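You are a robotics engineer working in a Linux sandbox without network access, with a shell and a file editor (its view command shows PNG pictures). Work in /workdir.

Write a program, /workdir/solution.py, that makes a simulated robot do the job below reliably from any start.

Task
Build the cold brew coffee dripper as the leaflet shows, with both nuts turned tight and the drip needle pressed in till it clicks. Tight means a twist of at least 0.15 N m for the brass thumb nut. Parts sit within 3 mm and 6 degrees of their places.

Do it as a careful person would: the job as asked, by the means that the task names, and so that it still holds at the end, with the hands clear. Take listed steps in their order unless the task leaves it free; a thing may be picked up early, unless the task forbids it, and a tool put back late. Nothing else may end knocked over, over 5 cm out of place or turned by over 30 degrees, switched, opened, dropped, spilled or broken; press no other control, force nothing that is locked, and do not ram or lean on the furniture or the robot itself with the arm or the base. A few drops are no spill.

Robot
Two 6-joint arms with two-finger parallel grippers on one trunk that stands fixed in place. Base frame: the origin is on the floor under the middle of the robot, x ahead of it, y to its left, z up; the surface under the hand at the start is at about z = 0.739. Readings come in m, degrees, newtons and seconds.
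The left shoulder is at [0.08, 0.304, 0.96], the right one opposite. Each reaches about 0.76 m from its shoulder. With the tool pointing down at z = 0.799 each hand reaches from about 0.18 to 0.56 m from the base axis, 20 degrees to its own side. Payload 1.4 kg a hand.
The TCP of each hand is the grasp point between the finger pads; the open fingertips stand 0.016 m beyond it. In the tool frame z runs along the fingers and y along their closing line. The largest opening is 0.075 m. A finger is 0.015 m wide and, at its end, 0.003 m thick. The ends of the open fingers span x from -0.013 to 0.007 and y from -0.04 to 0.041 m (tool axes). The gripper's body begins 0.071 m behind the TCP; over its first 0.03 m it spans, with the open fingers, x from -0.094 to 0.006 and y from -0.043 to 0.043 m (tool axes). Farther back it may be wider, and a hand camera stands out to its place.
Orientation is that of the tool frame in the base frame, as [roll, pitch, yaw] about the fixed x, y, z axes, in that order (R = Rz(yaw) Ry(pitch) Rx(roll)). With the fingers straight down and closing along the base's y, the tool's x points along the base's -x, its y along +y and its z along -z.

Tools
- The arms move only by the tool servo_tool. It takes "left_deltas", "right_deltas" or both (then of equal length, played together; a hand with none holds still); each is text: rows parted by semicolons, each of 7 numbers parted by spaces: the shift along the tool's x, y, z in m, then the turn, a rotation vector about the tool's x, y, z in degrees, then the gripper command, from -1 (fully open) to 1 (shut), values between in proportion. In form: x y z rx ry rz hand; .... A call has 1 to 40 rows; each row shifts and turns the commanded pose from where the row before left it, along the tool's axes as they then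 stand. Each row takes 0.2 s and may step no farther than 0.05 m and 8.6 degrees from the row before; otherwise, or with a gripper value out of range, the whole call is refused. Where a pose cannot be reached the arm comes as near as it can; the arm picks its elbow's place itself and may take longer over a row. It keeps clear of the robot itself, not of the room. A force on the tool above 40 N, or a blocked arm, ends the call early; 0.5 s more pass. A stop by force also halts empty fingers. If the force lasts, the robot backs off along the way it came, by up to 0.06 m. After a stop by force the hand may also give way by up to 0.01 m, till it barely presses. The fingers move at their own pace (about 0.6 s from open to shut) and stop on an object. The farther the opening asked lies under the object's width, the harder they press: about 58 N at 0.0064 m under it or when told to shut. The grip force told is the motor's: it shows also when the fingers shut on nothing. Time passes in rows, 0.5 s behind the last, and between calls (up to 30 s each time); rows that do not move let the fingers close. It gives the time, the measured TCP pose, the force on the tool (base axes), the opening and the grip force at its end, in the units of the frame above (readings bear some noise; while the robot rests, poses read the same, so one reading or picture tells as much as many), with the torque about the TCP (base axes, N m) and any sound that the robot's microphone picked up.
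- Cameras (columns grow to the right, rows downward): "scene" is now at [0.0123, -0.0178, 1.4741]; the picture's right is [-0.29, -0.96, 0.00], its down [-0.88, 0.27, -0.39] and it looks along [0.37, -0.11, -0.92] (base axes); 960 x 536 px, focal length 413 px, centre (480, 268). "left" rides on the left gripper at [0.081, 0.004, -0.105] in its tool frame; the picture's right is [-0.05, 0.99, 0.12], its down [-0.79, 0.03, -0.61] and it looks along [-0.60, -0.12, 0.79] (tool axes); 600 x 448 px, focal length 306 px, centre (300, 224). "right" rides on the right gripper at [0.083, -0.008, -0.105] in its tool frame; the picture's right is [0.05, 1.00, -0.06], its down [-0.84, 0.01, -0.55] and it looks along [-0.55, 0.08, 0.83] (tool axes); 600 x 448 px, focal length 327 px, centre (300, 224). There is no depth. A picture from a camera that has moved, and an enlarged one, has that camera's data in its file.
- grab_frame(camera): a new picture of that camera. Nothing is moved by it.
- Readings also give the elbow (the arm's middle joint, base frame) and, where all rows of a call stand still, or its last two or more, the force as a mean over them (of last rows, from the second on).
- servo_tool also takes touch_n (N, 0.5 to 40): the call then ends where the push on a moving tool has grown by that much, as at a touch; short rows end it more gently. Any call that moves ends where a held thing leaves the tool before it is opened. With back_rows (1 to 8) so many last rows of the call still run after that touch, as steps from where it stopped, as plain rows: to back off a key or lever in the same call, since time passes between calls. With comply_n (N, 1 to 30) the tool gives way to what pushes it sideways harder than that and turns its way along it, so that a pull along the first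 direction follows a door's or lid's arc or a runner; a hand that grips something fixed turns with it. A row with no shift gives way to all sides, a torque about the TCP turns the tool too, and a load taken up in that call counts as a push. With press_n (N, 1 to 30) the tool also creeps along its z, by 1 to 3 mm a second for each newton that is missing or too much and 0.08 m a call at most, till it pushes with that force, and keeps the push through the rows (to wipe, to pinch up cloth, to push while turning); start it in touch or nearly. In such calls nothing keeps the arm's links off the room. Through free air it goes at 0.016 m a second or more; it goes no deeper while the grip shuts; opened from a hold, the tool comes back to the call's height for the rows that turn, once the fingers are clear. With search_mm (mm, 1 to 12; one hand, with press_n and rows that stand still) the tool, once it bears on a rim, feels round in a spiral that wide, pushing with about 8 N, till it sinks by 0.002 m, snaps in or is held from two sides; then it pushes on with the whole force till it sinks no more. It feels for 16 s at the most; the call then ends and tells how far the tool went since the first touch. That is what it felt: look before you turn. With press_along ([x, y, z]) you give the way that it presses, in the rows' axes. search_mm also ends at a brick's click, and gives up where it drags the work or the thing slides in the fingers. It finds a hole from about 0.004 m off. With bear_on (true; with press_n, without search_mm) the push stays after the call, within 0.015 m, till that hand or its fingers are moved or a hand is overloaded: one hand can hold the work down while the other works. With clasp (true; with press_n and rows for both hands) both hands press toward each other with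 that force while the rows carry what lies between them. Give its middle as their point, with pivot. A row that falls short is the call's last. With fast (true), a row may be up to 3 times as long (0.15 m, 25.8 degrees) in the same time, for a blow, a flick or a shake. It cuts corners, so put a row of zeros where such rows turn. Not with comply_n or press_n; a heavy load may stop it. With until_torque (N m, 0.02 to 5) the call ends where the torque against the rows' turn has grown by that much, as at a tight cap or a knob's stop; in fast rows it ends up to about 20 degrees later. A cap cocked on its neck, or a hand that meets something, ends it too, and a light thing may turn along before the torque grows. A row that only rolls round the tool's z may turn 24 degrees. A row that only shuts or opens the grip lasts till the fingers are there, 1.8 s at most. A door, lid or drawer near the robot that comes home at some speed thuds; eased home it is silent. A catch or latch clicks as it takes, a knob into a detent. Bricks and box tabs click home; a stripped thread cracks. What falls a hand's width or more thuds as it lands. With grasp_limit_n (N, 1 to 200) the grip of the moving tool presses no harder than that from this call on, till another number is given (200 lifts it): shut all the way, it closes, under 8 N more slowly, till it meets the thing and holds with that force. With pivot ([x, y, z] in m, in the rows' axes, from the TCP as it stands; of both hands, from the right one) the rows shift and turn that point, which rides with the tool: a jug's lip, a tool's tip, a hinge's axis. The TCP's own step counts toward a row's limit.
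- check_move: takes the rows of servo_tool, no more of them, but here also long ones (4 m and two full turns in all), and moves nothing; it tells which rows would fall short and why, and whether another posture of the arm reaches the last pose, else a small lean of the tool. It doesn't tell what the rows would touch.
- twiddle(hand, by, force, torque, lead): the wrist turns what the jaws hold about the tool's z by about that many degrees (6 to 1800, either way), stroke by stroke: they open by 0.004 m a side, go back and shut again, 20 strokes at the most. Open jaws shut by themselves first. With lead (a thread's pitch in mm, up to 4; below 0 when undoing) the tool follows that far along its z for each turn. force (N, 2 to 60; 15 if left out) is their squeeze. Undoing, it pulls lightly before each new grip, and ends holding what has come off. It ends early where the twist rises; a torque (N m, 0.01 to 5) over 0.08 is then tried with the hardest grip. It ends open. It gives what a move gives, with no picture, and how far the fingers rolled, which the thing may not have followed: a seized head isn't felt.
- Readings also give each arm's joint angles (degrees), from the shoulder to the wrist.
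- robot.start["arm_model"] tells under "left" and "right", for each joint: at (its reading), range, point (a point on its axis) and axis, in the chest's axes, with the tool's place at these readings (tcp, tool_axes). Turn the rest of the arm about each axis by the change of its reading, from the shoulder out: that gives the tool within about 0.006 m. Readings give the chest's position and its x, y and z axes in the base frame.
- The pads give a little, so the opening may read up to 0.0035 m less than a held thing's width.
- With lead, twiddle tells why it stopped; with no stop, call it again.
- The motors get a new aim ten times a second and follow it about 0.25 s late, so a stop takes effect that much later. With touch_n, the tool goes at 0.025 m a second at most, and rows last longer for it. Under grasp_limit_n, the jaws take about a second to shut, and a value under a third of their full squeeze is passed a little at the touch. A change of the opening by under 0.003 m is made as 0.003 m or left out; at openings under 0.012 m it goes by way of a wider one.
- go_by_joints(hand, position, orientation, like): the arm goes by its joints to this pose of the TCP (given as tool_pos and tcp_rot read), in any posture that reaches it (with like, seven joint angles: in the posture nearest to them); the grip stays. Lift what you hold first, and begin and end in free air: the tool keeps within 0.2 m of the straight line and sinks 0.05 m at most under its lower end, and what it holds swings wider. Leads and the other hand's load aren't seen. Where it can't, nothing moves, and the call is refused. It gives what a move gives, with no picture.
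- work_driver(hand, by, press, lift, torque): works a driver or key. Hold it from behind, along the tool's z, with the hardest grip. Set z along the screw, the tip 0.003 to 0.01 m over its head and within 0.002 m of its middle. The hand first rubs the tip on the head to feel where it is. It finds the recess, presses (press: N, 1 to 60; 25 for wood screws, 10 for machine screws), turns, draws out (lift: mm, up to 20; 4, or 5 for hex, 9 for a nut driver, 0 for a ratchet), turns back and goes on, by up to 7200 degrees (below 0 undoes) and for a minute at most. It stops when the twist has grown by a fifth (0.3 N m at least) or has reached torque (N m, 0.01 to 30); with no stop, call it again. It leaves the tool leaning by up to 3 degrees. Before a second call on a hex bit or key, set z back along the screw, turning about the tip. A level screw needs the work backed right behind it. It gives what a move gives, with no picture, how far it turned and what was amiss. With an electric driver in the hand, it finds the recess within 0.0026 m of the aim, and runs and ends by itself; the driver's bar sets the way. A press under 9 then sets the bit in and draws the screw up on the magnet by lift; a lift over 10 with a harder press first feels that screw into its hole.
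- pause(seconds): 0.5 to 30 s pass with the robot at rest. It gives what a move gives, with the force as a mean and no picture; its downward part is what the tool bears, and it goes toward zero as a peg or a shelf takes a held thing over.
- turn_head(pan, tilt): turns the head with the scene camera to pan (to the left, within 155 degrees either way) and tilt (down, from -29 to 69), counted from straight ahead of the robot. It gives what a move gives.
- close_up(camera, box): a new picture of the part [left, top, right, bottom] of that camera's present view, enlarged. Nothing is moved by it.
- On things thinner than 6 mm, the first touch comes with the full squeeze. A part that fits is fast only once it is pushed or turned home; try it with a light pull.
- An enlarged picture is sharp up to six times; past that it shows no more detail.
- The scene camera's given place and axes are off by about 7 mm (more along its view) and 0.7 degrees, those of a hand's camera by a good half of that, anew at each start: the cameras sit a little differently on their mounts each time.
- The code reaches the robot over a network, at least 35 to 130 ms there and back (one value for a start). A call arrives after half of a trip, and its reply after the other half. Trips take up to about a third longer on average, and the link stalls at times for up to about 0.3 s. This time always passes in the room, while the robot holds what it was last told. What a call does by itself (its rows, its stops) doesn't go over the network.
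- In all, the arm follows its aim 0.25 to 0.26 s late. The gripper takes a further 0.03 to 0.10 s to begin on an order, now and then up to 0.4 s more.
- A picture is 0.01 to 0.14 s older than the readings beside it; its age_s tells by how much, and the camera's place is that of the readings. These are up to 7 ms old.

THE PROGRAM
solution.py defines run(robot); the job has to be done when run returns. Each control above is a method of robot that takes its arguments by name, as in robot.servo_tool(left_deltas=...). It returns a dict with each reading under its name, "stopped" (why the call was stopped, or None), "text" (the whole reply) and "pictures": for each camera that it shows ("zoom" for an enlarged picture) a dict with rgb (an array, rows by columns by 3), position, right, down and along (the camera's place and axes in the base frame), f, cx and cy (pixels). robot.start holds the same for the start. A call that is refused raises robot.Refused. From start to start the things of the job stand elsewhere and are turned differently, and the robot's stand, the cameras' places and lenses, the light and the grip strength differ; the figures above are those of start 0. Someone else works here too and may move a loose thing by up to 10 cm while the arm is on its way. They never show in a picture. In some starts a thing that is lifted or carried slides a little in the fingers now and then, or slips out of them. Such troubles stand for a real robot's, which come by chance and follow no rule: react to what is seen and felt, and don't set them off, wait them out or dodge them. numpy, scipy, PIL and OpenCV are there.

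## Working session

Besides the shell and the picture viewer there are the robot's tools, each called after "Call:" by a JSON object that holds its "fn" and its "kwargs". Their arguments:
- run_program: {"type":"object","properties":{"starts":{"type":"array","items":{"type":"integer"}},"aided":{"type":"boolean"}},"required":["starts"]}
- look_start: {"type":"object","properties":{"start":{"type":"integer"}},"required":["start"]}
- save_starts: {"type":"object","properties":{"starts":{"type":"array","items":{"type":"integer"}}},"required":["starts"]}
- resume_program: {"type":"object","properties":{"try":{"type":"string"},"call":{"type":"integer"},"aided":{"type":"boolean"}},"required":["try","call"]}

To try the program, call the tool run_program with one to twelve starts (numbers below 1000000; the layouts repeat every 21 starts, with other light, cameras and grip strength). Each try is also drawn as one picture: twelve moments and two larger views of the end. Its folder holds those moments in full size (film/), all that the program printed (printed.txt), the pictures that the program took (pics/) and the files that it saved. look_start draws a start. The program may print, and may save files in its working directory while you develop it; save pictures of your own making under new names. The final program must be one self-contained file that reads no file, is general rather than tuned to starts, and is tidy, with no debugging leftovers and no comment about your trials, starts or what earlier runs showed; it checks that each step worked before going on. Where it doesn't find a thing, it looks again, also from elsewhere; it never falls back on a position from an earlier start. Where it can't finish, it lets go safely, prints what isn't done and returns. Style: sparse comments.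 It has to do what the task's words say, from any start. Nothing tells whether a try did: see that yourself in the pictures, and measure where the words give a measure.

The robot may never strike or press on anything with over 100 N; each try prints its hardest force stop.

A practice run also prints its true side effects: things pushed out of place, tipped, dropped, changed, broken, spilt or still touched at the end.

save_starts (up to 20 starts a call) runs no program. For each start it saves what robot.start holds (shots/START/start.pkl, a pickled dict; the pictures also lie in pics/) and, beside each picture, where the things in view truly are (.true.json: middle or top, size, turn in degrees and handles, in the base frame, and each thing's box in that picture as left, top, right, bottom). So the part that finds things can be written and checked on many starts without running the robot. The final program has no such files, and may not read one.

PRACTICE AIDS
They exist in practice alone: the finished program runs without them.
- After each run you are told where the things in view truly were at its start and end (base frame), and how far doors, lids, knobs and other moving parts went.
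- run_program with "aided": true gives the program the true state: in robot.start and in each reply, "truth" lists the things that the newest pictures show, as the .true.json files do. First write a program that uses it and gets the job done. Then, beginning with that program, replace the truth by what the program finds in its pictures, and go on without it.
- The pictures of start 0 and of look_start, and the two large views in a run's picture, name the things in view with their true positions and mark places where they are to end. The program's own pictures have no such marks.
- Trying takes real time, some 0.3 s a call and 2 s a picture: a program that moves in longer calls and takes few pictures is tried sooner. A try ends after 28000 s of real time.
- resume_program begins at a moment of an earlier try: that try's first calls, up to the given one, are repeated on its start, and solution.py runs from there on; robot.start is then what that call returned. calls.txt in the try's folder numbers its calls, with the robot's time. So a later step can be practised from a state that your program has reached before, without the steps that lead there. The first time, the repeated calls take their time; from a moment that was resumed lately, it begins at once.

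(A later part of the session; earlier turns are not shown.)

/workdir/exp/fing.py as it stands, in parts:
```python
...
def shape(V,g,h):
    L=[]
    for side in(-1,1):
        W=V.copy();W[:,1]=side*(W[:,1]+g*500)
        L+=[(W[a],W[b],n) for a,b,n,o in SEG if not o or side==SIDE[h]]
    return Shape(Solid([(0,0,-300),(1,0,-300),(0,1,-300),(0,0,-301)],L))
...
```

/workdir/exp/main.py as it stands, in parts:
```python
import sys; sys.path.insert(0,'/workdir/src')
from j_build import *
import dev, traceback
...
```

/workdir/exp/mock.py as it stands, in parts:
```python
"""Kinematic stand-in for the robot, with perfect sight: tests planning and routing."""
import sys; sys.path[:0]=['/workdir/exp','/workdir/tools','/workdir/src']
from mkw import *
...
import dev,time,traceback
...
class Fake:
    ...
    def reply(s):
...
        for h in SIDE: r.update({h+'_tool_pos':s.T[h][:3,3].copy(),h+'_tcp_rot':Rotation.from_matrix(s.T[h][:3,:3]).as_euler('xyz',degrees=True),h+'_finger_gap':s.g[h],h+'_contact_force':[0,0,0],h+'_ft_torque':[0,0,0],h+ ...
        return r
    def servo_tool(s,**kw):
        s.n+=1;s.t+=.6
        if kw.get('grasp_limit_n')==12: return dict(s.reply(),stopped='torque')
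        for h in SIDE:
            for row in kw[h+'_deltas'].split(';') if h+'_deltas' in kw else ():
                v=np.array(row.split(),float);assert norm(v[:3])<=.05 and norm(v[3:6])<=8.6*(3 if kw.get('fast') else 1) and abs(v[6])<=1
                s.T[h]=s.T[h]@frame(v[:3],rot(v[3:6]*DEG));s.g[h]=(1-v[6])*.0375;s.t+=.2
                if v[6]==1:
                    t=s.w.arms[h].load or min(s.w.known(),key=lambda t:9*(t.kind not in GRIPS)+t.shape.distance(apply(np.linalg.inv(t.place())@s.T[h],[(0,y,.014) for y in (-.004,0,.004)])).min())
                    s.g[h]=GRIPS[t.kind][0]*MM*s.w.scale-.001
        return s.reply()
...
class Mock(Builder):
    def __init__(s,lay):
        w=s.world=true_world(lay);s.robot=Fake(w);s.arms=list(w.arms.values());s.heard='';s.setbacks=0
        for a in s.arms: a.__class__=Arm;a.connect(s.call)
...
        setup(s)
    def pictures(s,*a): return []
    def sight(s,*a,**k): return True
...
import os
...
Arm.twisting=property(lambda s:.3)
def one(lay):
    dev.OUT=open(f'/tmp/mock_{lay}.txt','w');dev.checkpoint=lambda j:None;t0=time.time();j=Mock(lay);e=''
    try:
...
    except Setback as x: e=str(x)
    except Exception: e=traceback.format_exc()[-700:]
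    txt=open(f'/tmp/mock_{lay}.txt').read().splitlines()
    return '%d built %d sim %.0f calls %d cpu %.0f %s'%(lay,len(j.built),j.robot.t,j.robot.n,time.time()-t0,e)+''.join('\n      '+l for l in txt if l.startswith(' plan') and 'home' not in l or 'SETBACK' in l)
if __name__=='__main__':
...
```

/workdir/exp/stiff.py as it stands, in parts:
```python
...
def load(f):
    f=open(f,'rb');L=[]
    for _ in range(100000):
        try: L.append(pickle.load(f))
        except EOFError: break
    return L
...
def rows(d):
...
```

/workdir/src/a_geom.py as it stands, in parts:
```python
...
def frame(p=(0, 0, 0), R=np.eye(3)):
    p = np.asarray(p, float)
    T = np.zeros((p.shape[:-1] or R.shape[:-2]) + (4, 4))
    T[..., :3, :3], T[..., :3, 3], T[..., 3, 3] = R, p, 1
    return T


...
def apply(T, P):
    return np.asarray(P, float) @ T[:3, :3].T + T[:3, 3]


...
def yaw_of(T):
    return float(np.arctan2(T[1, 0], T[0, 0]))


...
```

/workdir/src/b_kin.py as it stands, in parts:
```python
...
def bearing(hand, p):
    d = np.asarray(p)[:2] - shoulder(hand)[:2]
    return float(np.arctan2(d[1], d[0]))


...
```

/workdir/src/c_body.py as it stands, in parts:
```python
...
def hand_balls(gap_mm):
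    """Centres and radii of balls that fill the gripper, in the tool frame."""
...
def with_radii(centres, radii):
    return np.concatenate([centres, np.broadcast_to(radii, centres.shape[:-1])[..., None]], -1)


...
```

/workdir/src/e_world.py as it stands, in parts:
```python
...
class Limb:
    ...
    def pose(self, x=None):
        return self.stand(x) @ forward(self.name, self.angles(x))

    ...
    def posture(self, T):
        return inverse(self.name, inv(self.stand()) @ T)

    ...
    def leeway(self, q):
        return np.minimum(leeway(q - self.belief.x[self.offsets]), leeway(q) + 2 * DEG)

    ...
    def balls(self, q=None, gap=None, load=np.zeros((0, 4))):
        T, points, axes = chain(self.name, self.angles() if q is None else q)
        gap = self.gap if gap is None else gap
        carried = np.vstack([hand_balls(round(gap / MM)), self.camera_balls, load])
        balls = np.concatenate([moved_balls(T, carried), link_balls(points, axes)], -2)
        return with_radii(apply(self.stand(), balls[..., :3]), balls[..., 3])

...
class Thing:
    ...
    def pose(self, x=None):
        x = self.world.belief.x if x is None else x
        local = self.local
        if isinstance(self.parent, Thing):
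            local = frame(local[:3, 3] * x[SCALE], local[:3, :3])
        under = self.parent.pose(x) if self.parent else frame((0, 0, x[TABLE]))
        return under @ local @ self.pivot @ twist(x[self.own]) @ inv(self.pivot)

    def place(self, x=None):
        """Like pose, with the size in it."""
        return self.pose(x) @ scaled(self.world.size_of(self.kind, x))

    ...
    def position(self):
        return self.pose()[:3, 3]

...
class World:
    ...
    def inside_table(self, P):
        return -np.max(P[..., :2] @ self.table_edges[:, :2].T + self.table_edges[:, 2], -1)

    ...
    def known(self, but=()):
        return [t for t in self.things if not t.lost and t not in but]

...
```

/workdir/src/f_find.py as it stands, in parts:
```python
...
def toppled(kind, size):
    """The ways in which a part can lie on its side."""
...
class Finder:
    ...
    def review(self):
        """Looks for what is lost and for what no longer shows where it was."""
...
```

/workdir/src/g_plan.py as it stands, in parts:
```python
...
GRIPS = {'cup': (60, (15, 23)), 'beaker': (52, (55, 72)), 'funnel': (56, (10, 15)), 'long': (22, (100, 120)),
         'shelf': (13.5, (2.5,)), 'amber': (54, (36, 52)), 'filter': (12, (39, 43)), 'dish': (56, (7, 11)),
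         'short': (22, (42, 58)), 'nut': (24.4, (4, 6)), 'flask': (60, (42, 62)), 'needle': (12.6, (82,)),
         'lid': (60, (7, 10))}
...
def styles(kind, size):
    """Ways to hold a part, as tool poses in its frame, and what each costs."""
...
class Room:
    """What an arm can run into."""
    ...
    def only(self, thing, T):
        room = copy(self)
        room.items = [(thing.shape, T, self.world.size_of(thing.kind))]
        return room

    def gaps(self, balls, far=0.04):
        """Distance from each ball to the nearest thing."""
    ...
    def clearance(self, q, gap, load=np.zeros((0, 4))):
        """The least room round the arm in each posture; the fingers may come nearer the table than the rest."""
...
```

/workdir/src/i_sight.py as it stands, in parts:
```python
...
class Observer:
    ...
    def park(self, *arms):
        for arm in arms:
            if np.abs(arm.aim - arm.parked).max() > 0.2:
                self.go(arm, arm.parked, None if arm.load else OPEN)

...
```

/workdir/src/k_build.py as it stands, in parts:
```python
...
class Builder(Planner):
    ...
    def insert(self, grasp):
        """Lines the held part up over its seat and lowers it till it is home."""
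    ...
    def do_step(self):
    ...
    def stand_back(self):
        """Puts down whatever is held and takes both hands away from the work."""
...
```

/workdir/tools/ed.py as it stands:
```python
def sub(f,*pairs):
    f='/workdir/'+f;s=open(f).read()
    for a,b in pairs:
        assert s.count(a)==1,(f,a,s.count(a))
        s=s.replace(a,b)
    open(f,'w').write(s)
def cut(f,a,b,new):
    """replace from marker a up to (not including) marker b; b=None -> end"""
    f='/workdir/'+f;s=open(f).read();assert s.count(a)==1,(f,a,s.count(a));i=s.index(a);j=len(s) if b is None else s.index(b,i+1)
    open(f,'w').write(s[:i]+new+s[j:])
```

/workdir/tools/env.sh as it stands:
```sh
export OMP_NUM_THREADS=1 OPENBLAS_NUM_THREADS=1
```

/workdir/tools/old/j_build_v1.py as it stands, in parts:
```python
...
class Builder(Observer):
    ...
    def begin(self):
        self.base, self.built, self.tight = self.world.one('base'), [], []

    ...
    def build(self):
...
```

View /workdir/pics/a.png

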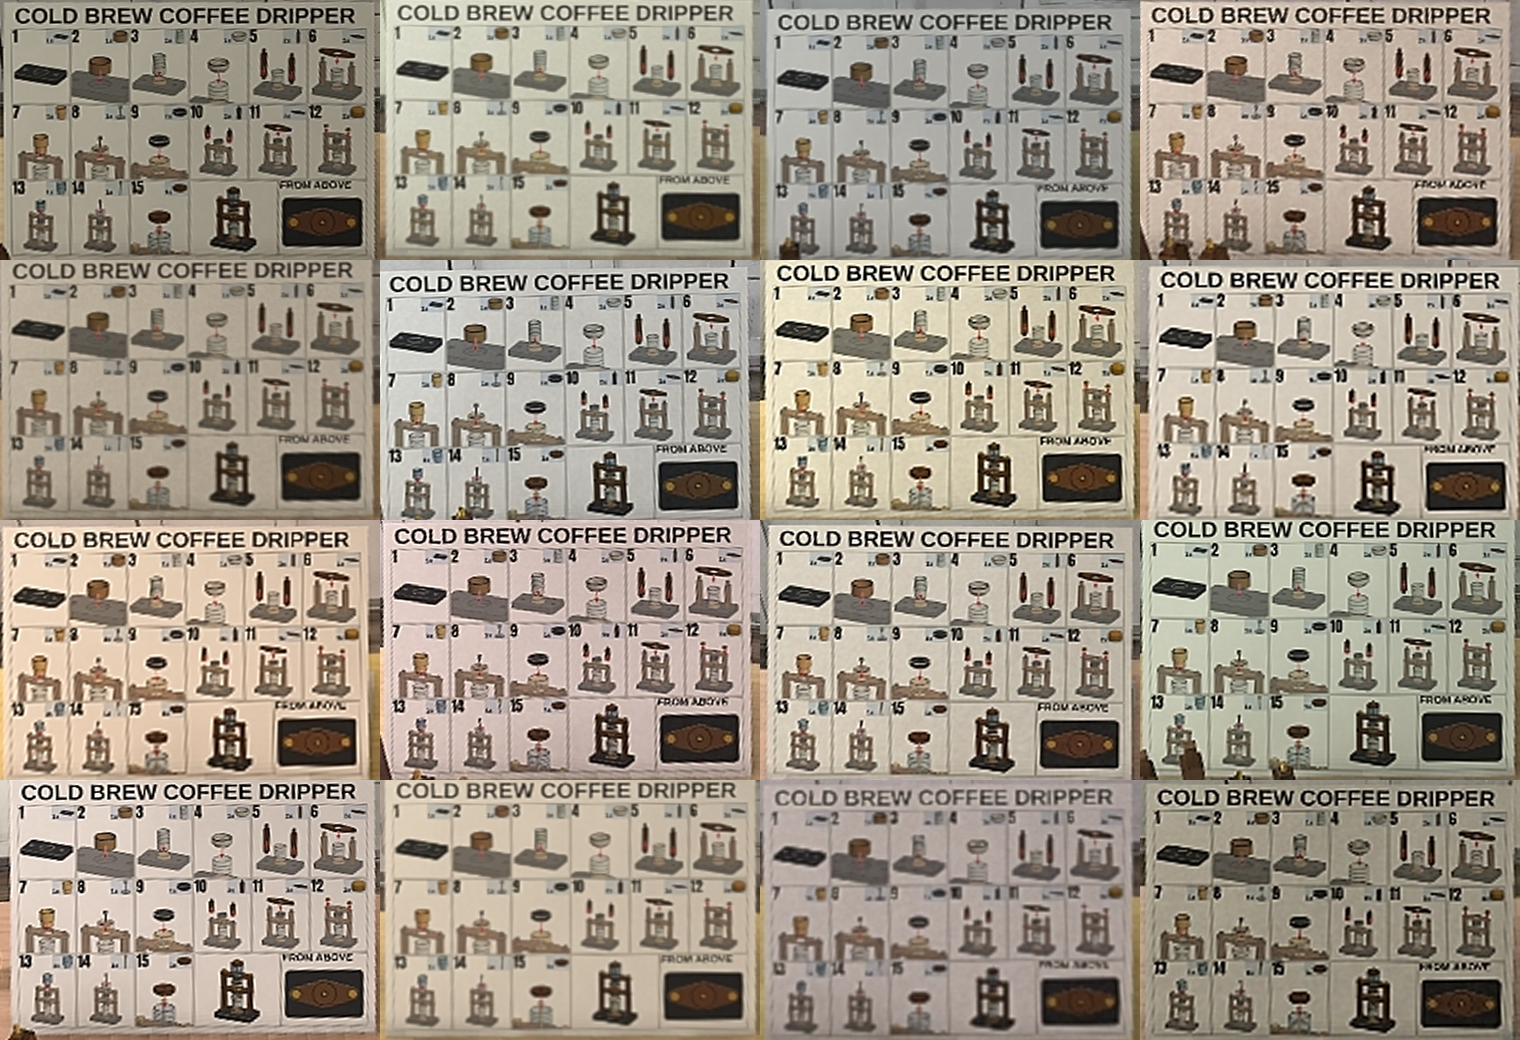

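```bash
cd /workdir && . tools/env.sh && ls src && python - <<'EOF'
import sys; sys.path.insert(0,'/workdir/tools')
from ed import *
sub('exp/mock.py',("from j_build import *","from k_build import *"),
("r=dict(stopped=None,text='click' if max(abs(a.trim[1]) for a in s.w.arms.values())>.002 else '')","r=dict(stopped=None,text='',heard='click' if max(abs(a.trim[1]) for a in s.w.arms.values())>.002 else '')"),
("s.heard=''\n","s.heard='';s.setbacks=0\n"),
("        s.begin()\n","        s.base,s.built=w.one('base'),[]\n        setup(s)\n"),
("    def review(s,*a,**k): return True\n","""    def search(s):
        s.park(*s.arms)
        for t in s.world.things:
            if t.lost and t.last is not None: t.lay(t.last,np.zeros(6))
        if s.setbacks>2: raise KeyError('too many setbacks')
import os
def setup(j):
    w=j.world;dx=float(os.environ.get('DX',0))*MM;rng=np.random.default_rng(int(os.environ.get('SEED',0))+int(j.base.position[0]*1e5))
    for a in j.arms: w.belief.x[a.footing]=(dx,0,0,0,-1.2*DEG,0)
    for kind in os.environ.get('TOPPLE','').split():
        t=w.one(kind);S=toppled(kind,w.scale)
        for _ in range(300):
            T=frame((rng.uniform(.25,.62),rng.uniform(-.5,.5),w.table),rz(rng.uniform(0,7)))@S[rng.integers(len(S))]
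            P=apply(T,t.shape.skin*w.scale)
            if Room(w,j.arms[0],[t],True).gaps(with_radii(P,0.)).min()>.006 and w.inside_table(P).min()>0: break
        t.lay(T,np.zeros(6))
"""),
("    try: j.build()\n","    try:\n        for _ in STEPS: j.do_step()\n        j.stand_back()\n    except KeyError as x: e=str(x)\n"),
("if l.startswith(' plan') and 'False' not in l or 'etback' in l","if l.startswith(' plan') and 'home' not in l or 'SETBACK' in l"))
EOF
time timeout 570 python exp/mock.py 2>&1 | tail -90
```

```text
__pycache__
a_geom.py
b_kin.py
c_body.py
c_shapes.py
d_fit.py
dev.py
e_world.py
f_find.py
g_plan.py
h_arm.py
i_sight.py
j_choose.py
k_build.py
0 built 12 sim 636 calls 315 cpu 13 'too many setbacks'
       SETBACK Setback("the nut doesn't get tight")
       SETBACK Setback("the nut doesn't get tight")
       SETBACK Setback("the nut doesn't get tight")
1 built 12 sim 691 calls 343 cpu 21 'too many setbacks'
       plan funnel inf
       plan short 7.49 left lean 58 58 [[0. 0. 1. ]
       SETBACK Setback("the nut doesn't get tight")
       SETBACK Setback("the nut doesn't get tight")
       SETBACK Setback("the nut doesn't get tight")
2 built 17 sim 828 calls 391 cpu 19 
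       SETBACK Setback("the nut doesn't get tight")
3 built 17 sim 757 calls 346 cpu 23 
       plan lid 4.6 right lean 16 16 [[0. 0. 1. ]
4 built 12 sim 649 calls 318 cpu 15 'too many setbacks'
       SETBACK Setback("the nut doesn't get tight")
       SETBACK Setback("the nut doesn't get tight")
       SETBACK Setback("the nut doesn't get tight")
5 built 12 sim 627 calls 315 cpu 12 'too many setbacks'
       SETBACK Setback("the nut doesn't get tight")
       SETBACK Setback("the nut doesn't get tight")
       SETBACK Setback("the nut doesn't get tight")
6 built 13 sim 844 calls 423 cpu 19 'too many setbacks'
       plan filter 6.37 right lean 31 31 [[0. 0. 1. ]
       SETBACK Setback("the nut doesn't get tight")
       SETBACK Setback("the nut doesn't get tight")
       SETBACK Setback("the nut doesn't get tight")
7 built 12 sim 678 calls 340 cpu 14 'too many setbacks'
       SETBACK Setback("the nut doesn't get tight")
       SETBACK Setback("the nut doesn't get tight")
       SETBACK Setback("the nut doesn't get tight")
8 built 13 sim 746 calls 374 cpu 16 'too many setbacks'
       plan nut 3.93 right lean 8 8 [[0. 0. 1. ]
       SETBACK Setback("the nut doesn't get tight")
       SETBACK Setback("the nut doesn't get tight")
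       SETBACK Setback("the nut doesn't get tight")
9 built 12 sim 637 calls 328 cpu 12 'too many setbacks'
       SETBACK Setback("the nut doesn't get tight")
       SETBACK Setback("the nut doesn't get tight")
       SETBACK Setback("the nut doesn't get tight")
10 built 12 sim 670 calls 334 cpu 16 'too many setbacks'
       plan filter 8.08 right lean 53 53 [[0. 0. 1. ]
       SETBACK Setback("the nut doesn't get tight")
       SETBACK Setback("the nut doesn't get tight")
       SETBACK Setback("the nut doesn't get tight")
11 built 17 sim 861 calls 417 cpu 24 
       plan filter 7.58 right lean 48 48 [[0. 0. 1. ]
       SETBACK Setback("the nut doesn't get tight")
       SETBACK Setback("the nut doesn't get tight")
12 built 6 sim 184 calls 95 cpu 30 'too many setbacks'
       plan amber inf
       SETBACK Setback('the amber is out of reach')
       plan amber inf
       SETBACK Setback('the amber is out of reach')
       plan amber inf
       SETBACK Setback('the amber is out of reach')
13 built 17 sim 786 calls 367 cpu 14 
14 built 17 sim 760 calls 337 cpu 22 
15 built 12 sim 609 calls 309 cpu 11 'too many setbacks'
       SETBACK Setback("the nut doesn't get tight")
       SETBACK Setback("the nut doesn't get tight")
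       SETBACK Setback("the nut doesn't get tight")
16 built 0 sim 0 calls 0 cpu 31 'too many setbacks'
       plan cup inf
       SETBACK Setback('the cup is out of reach')
       plan cup inf
       SETBACK Setback('the cup is out of reach')
       plan cup inf
       SETBACK Setback('the cup is out of reach')
17 built 13 sim 798 calls 403 cpu 16 'too many setbacks'
       plan filter 5.54 right lean 37 37 [[0. 0. 1. ]
       SETBACK Setback("the nut doesn't get tight")
       SETBACK Setback("the nut doesn't get tight")
       SETBACK Setback("the nut doesn't get tight")
18 built 12 sim 625 calls 328 cpu 13 'too many setbacks'
       SETBACK Setback("the nut doesn't get tight")
       SETBACK Setback("the nut doesn't get tight")
       SETBACK Setback("the nut doesn't get tight")
19 built 13 sim 786 calls 403 cpu 33 'too many setbacks'
       SETBACK Setback("the nut doesn't get tight")
       SETBACK Setback("the nut doesn't get tight")
       SETBACK Setback("the nut doesn't get tight")
       SETBACK Setback("the nut doesn't get tight")
20 built 12 sim 676 calls 338 cpu 12 'too many setbacks'
       SETBACK Setback("the nut doesn't get tight")
       SETBACK Setback("the nut doesn't get tight")
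       SETBACK Setback("the nut doesn't get tight")
real	3m23.899s
user	6m11.679s
sys	0m0.762s
```

```bash
cd /workdir && . tools/env.sh && python - <<'EOF'
import sys; sys.path.insert(0,'/workdir/tools')
from ed import *
sub('exp/mock.py',("9*(t.kind not in GRIPS)+","9*(t.kind not in GRIPS)-.004*(t.kind=='nut')+"))
EOF
cat exp/feas.py; timeout 200 python - <<'EOF'
import sys; sys.path[:0]=['/workdir/exp']
from mock import *
j=Mock(12);w=j.world;a=w.one('amber')
print(a.position,w.scale,w.own_sizes)
for t in w.known():
    d=Room(w,j.arms[0]).only(t,t.pose()).gaps(with_radii(apply(a.place(),a.shape.skin),0.),.2).min()
    if d<.1: print(t.kind,t.position,yaw_of(t.pose())/DEG,d)
print([ (t['name'],t['centre']) for t in L[12] if 'amber' in t['name'] or 'post' in t['name']])
EOF
python -c "
import cv2;im=cv2.imread('/workdir/pics/det_117.png');print(im.shape)"
```

```text
import sys; sys.path[:0]=['/workdir/exp','/workdir/tools','/workdir/src']
from mkw import *
from g_plan import *
import time
def seat(w,B,st): return B@frame(np.array([st.x,0,st.z])*MM*w.scale)
def rise_of(t): return {'long':.022,'needle':.024}.get(t.kind,.012)
def lean_of(g): return np.arccos(-g.tool[2,2])/DEG
def check(lay,B=None,v=False):
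    w=true_world(lay);B=w.one('base').pose() if B is None else raised(B,w.table);poses={w.one('base'):B};out=[]
    for st in STEPS:
        best=(np.inf,);anyp=anyq=np.inf
        for arm in w.arms.values():
            c=[t for t in w.all(st.kind) if t not in poses]
            G=Grasps(Room(w,arm,c[:1],poses,True),c[0],seat(w,B,st),(st.entry*w.scale+8)*MM,False);anyq=min(anyq,G.cost.min())
            for t in c:
                P=Grasps(Room(w,arm,[t],poses,True),t,t.pose(),rise_of(t),True);anyp=min(anyp,P.cost.min())
                k=np.argmin(P.cost+G.cost)
                if P.cost[k]+G.cost[k]<best[0]: best=(P.cost[k]+G.cost[k],t,P.best[k],G.best[k])
        t=best[1] if len(best)>1 else c[0]
        poses[t]=seat(w,B,st)
        if v and len(best)>1:
            a,b=best[2:];print('%7s %.1f %5s lean %2.0f'%(st.kind,best[0],a.arm.name,lean_of(b)),(inverse(a.arm.name,a.tool)/DEG).round(),(inverse(a.arm.name,raised(b.tool,b.rise))/DEG).round(),((b.clear-b.tool)[:3,3]*1000).round())
        if best[0]>7: out.append('%s:%.0f(p%.0f g%.0f)'%(st.kind,best[0],anyp,anyq))
    return '%d '%lay+' '.join(out)
if __name__=='__main__':
    from multiprocessing import Pool
    t0=time.time()
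    with Pool(2) as P:
        for r in P.imap(check,range(21)): print(r)
    print(time.time()-t0)
[0.78 0.35 0.74] 1.015 {'leaflet': np.float64(1.0454545454545463), 'rest': 0.95}
amber [0.78 0.35 0.74] 0.0 -0.0015224999999999766
leaflet [0.64 0.07 0.74] -8.5 0.028211804842254225
[('long post', [0.605, 0.34, 0.823]), ('short post', [0.6, 0.294, 0.803]), ('long post', [0.609, 0.386, 0.823]), ('short post', [0.595, 0.247, 0.803]), ('amber grounds glass', [0.781, 0.349, 0.77])]
(639, 1711, 3)
```

View /workdir/pics/det_117.png

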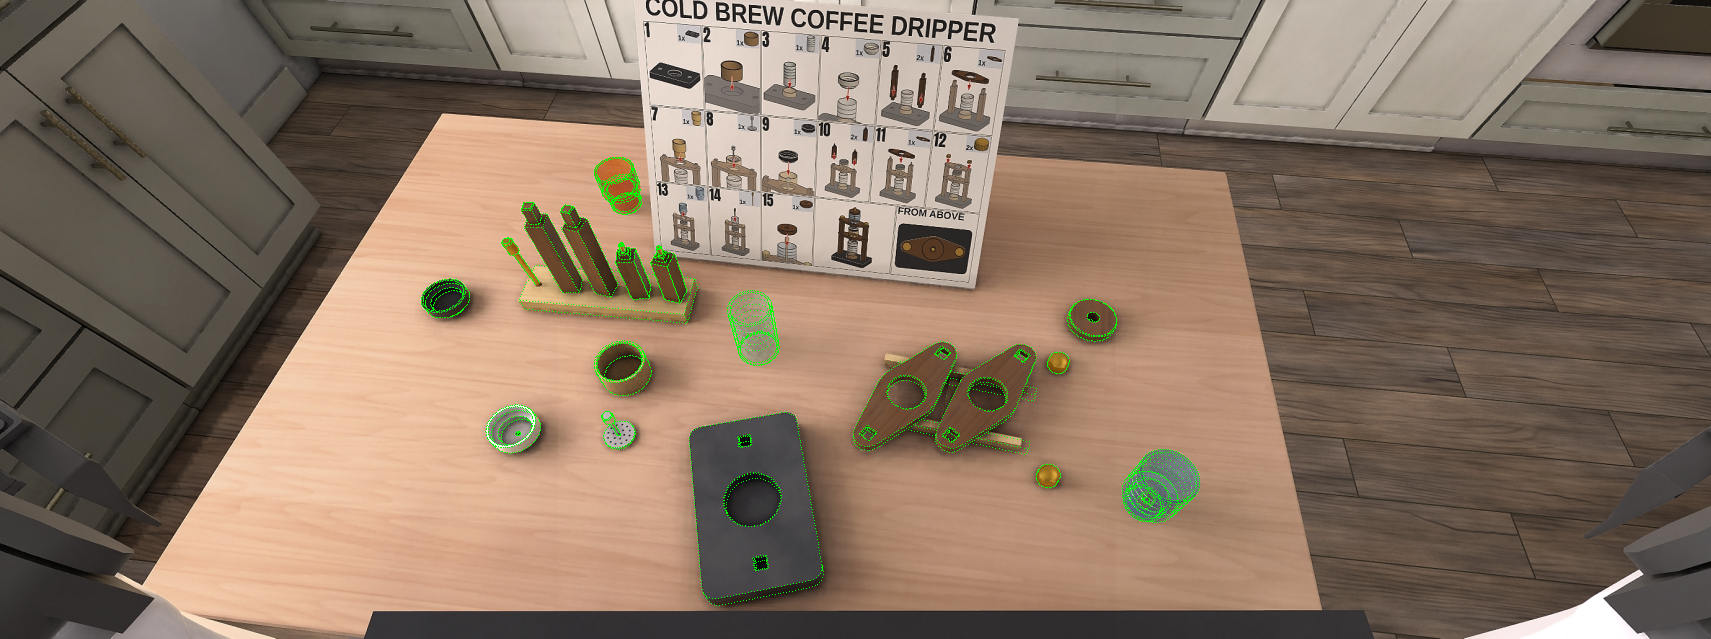

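```bash
cd /workdir && . tools/env.sh && cat > exp/why.py <<'EOF'
import sys; sys.path[:0]=['/workdir/exp']
from mock import *
def why(j,t,without=(),top=14):
    w=j.world;T=t.pose();H,_=styles(t.kind,w.scale);rows=[]
    for arm in j.arms:
        room=Room(w,arm,[t,*without],True);things=[x for x in w.known([t,*without]) if not x.held]
        for k,h in enumerate(H):
            for a in np.arange(-90,91,5):
                tool=T@frame(R=rz(bearing(arm.name,T[:3,3])-yaw_of(T)+a*DEG))@h;q=arm.posture(tool);lw=arm.leeway(q)/DEG
                if lw<-3: continue
                b=arm.balls(q,min(OPEN,GRIPS[t.kind][0]*MM*w.scale+.016));g=room.gaps(b);i=g.argmin();ot=(b[:,2]-b[:,3]-w.table)
                who=min(things,key=lambda x:room.only(x,x.pose()).gaps(b[i:i+1])[0]).kind
                rows.append((min(lw,room.clearance(q,.07)/MM),arm.name,round(np.arccos(-h[2,2])/DEG),k%2,a,'leeway %.1f'%lw,(q/DEG).round(),'gap %.1f ball %d/%d %s'%(g.min()/MM,i,len(b),who),'table %.1f ball %d'%(ot.min()/MM,ot.argmin())))
    for r in sorted(rows,key=lambda r:-r[0])[:top]: print(*r[1:])
if __name__=='__main__':
    j=Mock(int(sys.argv[1]));why(j,j.world.one(sys.argv[2]),j.world.all(*sys.argv[3:]));print(FINGER_BALLS,len(hand_balls(0)))
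EOF
timeout 200 python exp/why.py 12 amber long cup beaker funnel; timeout 200 python exp/why.py 12 amber long cup beaker funnel short;  timeout 200 python exp/why.py 16 cup; python - <<'EOF'
import pickle
s=pickle.load(open('/workdir/shots/0/start.pkl','rb'))
for k,v in s['arm_model']['left'].items(): print(k,v)
EOF
```

```text
left 0 1 70 leeway -0.4 [ 7. 84. 14. 83.  0. 67.] gap -0.3 ball 14/151 short table 27.3 ball 0
left 0 1 75 leeway -0.4 [ 7. 84. 14. 83.  0. 72.] gap 4.3 ball 0/151 short table 27.6 ball 0
left 0 1 80 leeway -0.4 [ 7. 84. 14. 83.  0. 77.] gap 8.8 ball 0/151 rack table 27.9 ball 0
left 0 1 85 leeway -0.4 [ 7. 84. 14. 83.  0. 82.] gap 9.1 ball 0/151 rack table 28.2 ball 0
left 0 1 90 leeway -0.4 [ 7. 84. 14. 83.  0. 87.] gap 9.4 ball 0/151 rack table 28.5 ball 1
left 8 1 -90 leeway -0.4 [  3.  84.  14.  83.  -8. -89.] gap 2.9 ball 114/151 short table 26.7 ball 1
left 8 1 -85 leeway -0.4 [  3.  84.  14.  83.  -8. -84.] gap 3.9 ball 114/151 short table 26.7 ball 1
left 8 1 -80 leeway -0.4 [  3.  84.  14.  82.  -8. -79.] gap 4.5 ball 113/151 short table 26.6 ball 1
left 8 1 -75 leeway -0.4 [  3.  84.  14.  81.  -8. -74.] gap 3.2 ball 113/151 short table 26.6 ball 1
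left 8 1 55 leeway -0.4 [ 5. 84. 14. 79.  7. 54.] gap 4.1 ball 32/151 short table 26.4 ball 0
left 8 1 60 leeway -0.4 [ 5. 84. 14. 79.  7. 59.] gap 6.9 ball 32/151 short table 26.5 ball 0
left 8 1 65 leeway -0.4 [ 5. 84. 14. 80.  7. 64.] gap 7.4 ball 0/151 rack table 26.5 ball 0
left 8 1 70 leeway -0.4 [ 5. 84. 14. 81.  8. 69.] gap 7.5 ball 0/151 rack table 26.5 ball 0
left 8 1 75 leeway -0.4 [ 5. 84. 14. 81.  8. 74.] gap 7.5 ball 0/151 rack table 26.6 ball 0
108 129
left 0 0 -25 leeway -0.4 [  3.  86.  14.  82.   0. -24.] gap 1.4 ball 13/151 rack table 14.3 ball 1
left 0 0 -20 leeway -0.4 [  3.  86.  14.  82.   0. -19.] gap 4.3 ball 21/151 rack table 14.2 ball 2
left 0 0 -15 leeway -0.4 [  3.  86.  14.  82.   0. -14.] gap 7.0 ball 21/151 rack table 14.1 ball 1
left 0 0 -10 leeway -0.4 [ 3. 86. 14. 82.  0. -9.] gap 10.3 ball 21/151 rack table 14.1 ball 0
left 0 0 -5 leeway -0.4 [ 4. 86. 14. 82.  0. -5.] gap 7.7 ball 20/151 rack table 14.1 ball 0
left 0 0 0 leeway -0.4 [ 4. 86. 14. 82.  0. -0.] gap 5.2 ball 20/151 rack table 14.1 ball 3
left 0 0 5 leeway -0.4 [ 4. 86. 14. 82.  0.  5.] gap 3.5 ball 20/151 rack table 14.1 ball 1
left 0 0 10 leeway -0.4 [ 4. 86. 14. 82.  0.  9.] gap 0.3 ball 12/151 rack table 14.1 ball 1
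left 0 1 -90 leeway -0.4 [  1.  84.  14.  83.   0. -87.] gap 9.4 ball 1/151 rack table 28.5 ball 0
left 0 1 -85 leeway -0.4 [  1.  84.  14.  83.   0. -82.] gap 9.1 ball 1/151 rack table 28.2 ball 0
left 0 1 -80 leeway -0.4 [  1.  84.  14.  83.   0. -77.] gap 8.8 ball 1/151 rack table 27.9 ball 1
left 0 1 -75 leeway -0.4 [  1.  84.  14.  83.   0. -72.] gap 8.5 ball 1/151 rack table 27.6 ball 0
left 0 1 -70 leeway -0.4 [  1.  84.  14.  83.   0. -67.] gap 8.2 ball 1/151 rack table 27.3 ball 1
left 0 1 -65 leeway -0.4 [  1.  84.  14.  83.   0. -62.] gap 7.9 ball 1/151 rack table 27.0 ball 4
108 129
left 24 0 5 leeway -0.4 [-2. 87. 14. 56.  2.  5.] gap 4.9 ball 120/151 long table 5.0 ball 1
left 24 0 10 leeway -0.4 [-3. 87. 14. 56.  4. 10.] gap 6.4 ball 125/151 long table 5.0 ball 0
left 24 0 15 leeway -0.4 [-3. 87. 14. 57.  6. 14.] gap 5.4 ball 125/151 long table 4.9 ball 0
left 24 0 20 leeway -0.4 [-3. 87. 14. 57.  8. 19.] gap 4.0 ball 125/151 long table 4.7 ball 0
left 24 1 5 leeway -0.4 [-2. 87. 14. 57.  2.  5.] gap 4.4 ball 120/151 long table 11.6 ball 1
left 24 1 10 leeway -0.4 [-3. 87. 14. 57.  4. 10.] gap 6.7 ball 120/151 long table 11.5 ball 0
left 24 1 15 leeway -0.4 [-3. 87. 14. 58.  6. 14.] gap 6.1 ball 125/151 long table 11.4 ball 0
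left 24 1 20 leeway -0.4 [-3. 87. 14. 58.  8. 19.] gap 4.8 ball 125/151 long table 11.2 ball 0
left 24 1 25 leeway -0.4 [-3. 87. 14. 59. 10. 24.] gap 3.1 ball 125/151 long table 11.0 ball 0
left 31 0 -30 leeway -0.4 [  0.  88.  14.  53. -16. -29.] gap 3.8 ball 94/151 long table 7.1 ball 0
left 31 0 -25 leeway -0.4 [ -0.  88.  14.  51. -14. -24.] gap 5.7 ball 120/151 long table 7.4 ball 0
left 31 0 -20 leeway -0.4 [ -0.  88.  14.  50. -11. -19.] gap 9.5 ball 120/151 long table 7.7 ball 0
left 31 0 -15 leeway -0.4 [ -1.  88.  14.  49.  -8. -14.] gap 13.1 ball 120/151 long table 7.9 ball 0
left 31 0 -10 leeway -0.4 [-1. 88. 14. 49. -6. -9.] gap 15.1 ball 150/151 base table 8.0 ball 0
108 129
at [-10.29, 6.93, 0.0, 101.76, 71.86, 90.35, -9.72]
range [[-148.0, 173.0], [-88.0, 118.0], [0.0, 0.0], [2.0, 175.0], [-88.0, 88.0], [2.0, 178.0], [-118.0, 118.0]]
point [[0.06, 0.3, -0.0409], [0.0797, 0.3035, 0.0], [0.0797, 0.3035, 0.0], [0.111, 0.3092, 0.2621], [0.3583, 0.3541, 0.2404], [0.3964, 0.3611, 0.166], [0.3572, 0.3542, 0.1311]]
axis [[0.0, 0.0, -1.0], [-0.1787, 0.9839, 0.0], [0.0, 0.0, 0.0], [-0.1787, 0.9839, 0.0], [-0.1787, 0.9839, 0.0], [0.9839, 0.1787, -0.0095], [0.0105, -0.0043, 0.9999]]
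slides [False, False, False, False, False, False, False]
tcp [0.3118, 0.3543, 0.0006]
tool_axes [[-0.9999, -0.0101, 0.0104], [-0.01, 0.9999, 0.0044], [-0.0105, 0.0043, -0.9999]]
```

```bash
cd /workdir && . tools/env.sh && sed -i 's/if lw<-3: continue/if lw<-.3: continue/; s/top=14/top=8/' exp/why.py && timeout 200 python exp/why.py 12 amber long cup beaker funnel; timeout 200 python exp/why.py 12 amber long cup beaker funnel short;  timeout 200 python exp/why.py 16 cup; timeout 100 python exp/mkw.py | sed 's/shelves.*far/far/'
```

```text
left 58 1 -10 leeway 2.7 [  6.  86.  23.  15. -10.  -7.] gap -4.8 ball 106/151 leaflet table 23.5 ball 138
left 58 1 -5 leeway 4.2 [ 5. 84. 28. 12. -5. -3.] gap -7.7 ball 100/151 leaflet table 23.5 ball 138
left 58 1 0 leeway 4.6 [ 4. 83. 29. 11.  0. -0.] gap -11.5 ball 98/151 leaflet table 23.5 ball 138
left 58 0 -10 leeway 2.6 [  6.  88.  23.  13. -10.  -7.] gap -11.8 ball 138/151 rack table 7.3 ball 138
left 58 0 0 leeway 4.6 [ 4. 85. 29.  9.  0. -0.] gap -14.9 ball 94/151 leaflet table 7.3 ball 138
left 58 0 -5 leeway 4.2 [ 5. 86. 28. 10. -5. -3.] gap -11.8 ball 138/151 rack table 7.3 ball 138
left 58 1 5 leeway 4.2 [ 3. 84. 28. 12.  5.  3.] gap -15.7 ball 96/151 leaflet table 23.5 ball 138
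left 64 1 -5 leeway 10.2 [ 5. 78. 45. -6. -6. -3.] gap -13.1 ball 138/151 rack table 5.9 ball 138
108 129
left 58 1 -10 leeway 2.7 [  6.  86.  23.  15. -10.  -7.] gap -4.8 ball 106/151 leaflet table 23.5 ball 138
left 58 1 -5 leeway 4.2 [ 5. 84. 28. 12. -5. -3.] gap -7.7 ball 100/151 leaflet table 23.5 ball 138
left 58 1 0 leeway 4.6 [ 4. 83. 29. 11.  0. -0.] gap -11.5 ball 98/151 leaflet table 23.5 ball 138
left 58 0 -10 leeway 2.6 [  6.  88.  23.  13. -10.  -7.] gap -11.8 ball 138/151 rack table 7.3 ball 138
left 58 0 0 leeway 4.6 [ 4. 85. 29.  9.  0. -0.] gap -14.9 ball 94/151 leaflet table 7.3 ball 138
left 58 0 -5 leeway 4.2 [ 5. 86. 28. 10. -5. -3.] gap -11.8 ball 138/151 rack table 7.3 ball 138
left 58 1 5 leeway 4.2 [ 3. 84. 28. 12.  5.  3.] gap -15.7 ball 96/151 leaflet table 23.5 ball 138
left 64 1 -5 leeway 10.2 [ 5. 78. 45. -6. -6. -3.] gap -13.1 ball 138/151 rack table 5.9 ball 138
108 129
left 58 1 -10 leeway 3.2 [  0.  89.  25.  10. -10.  -7.] gap 5.1 ball 138/151 rack table -2.0 ball 138
left 58 1 -5 leeway 4.6 [-1. 87. 29.  8. -5. -3.] gap -8.1 ball 138/151 rack table -2.0 ball 138
left 58 0 -5 leeway 4.3 [-1. 88. 28.  7. -5. -3.] gap -8.1 ball 138/151 rack table -10.2 ball 138
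left 58 0 -10 leeway 2.8 [  0.  90.  24.  10. -10.  -7.] gap 5.1 ball 138/151 rack table -10.2 ball 138
left 64 1 -15 leeway 8.2 [  2.  84.  40.  -5. -17.  -8.] gap 16.2 ball 138/151 rack table -20.1 ball 138
left 64 1 10 leeway 9.3 [-4. 82. 43. -8. 11.  6.] gap -19.9 ball 138/151 rack table -20.1 ball 138
left 64 1 -20 leeway 6.4 [  3.  86.  34.  -1. -22. -11.] gap 18.2 ball 150/151 base table -20.1 ball 138
left 64 1 5 leeway 9.9 [-3. 82. 45. -9.  6.  3.] gap -19.9 ball 138/151 rack table -20.1 ball 138
108 129
0 s 0.93 base [340. -94.] -22 rack [595. 159.] -53 far [('filter', 186), ('short', 623)]
1 s 1.08 base [463.  78.] -17 rack [596. 345.] -72 far [('funnel', 652), ('nut', 646), ('flask', 666)]
2 s 1.02 base [360.  52.] -88 rack [604. 218.] -86 far []
3 s 0.93 base [414. 225.] 82 rack [572. 520.] -85 far [('funnel', 640)]
4 s 0.95 base [427. -90.] 29 rack [607. 180.] -88 far [('amber', 195)]
5 s 0.93 base [447. -61.] 82 rack [634. 190.] -76 far [('cup', 195), ('amber', 606), ('short', 602), ('short', 624)]
6 s 1.05 base [502.  82.] 17 rack [588. 376.] 85 far [('amber', 674)]
7 s 0.96 base [503.  43.] -61 rack [594. 277.] 70 far [('filter', 613), ('flask', 199)]
8 s 1.07 base [345. 289.] 3 rack [563. 422.] -89 far [('dish', 646)]
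9 s 1.06 base [489. 151.] -6 rack [564. 423.] 88 far [('cup', 170)]
10 s 0.93 base [499. 187.] 78 rack [520. 412.] -87 far [('filter', 698), ('nut', 631), ('lid', 680)]
11 s 1.02 base [347. -34.] -43 rack [556. 129.] -74 far [('filter', 675)]
12 s 1.01 base [305. 123.] 11 rack [605. 340.] 84 far [('amber', 723)]
13 s 0.95 base [342.  11.] 14 rack [592. 275.] 69 far [('amber', 644), ('dish', 635), ('flask', 725)]
14 s 1.02 base [251.  52.] 41 rack [571. 302.] 69 far [('beaker', 717)]
15 s 0.99 base [307.  97.] 0 rack [527. 342.] 60 far [('amber', 167), ('dish', 616)]
16 s 1.02 base [405. -24.] -25 rack [609. 183.] -76 far [('cup', 722), ('short', 607)]
17 s 1.05 base [481. 106.] 4 rack [620. 362.] 80 far [('funnel', 200), ('filter', 602), ('needle', 611)]
18 s 0.93 base [533. 100.] -8 rack [594. 294.] -87 far [('amber', 607)]
19 s 0.93 base [438. 120.] 82 rack [597. 383.] -84 far [('beaker', 179), ('lid', 627)]
20 s 0.95 base [556.  71.] -76 rack [427. 314.] -90 far [('amber', 192), ('lid', 624)]
```

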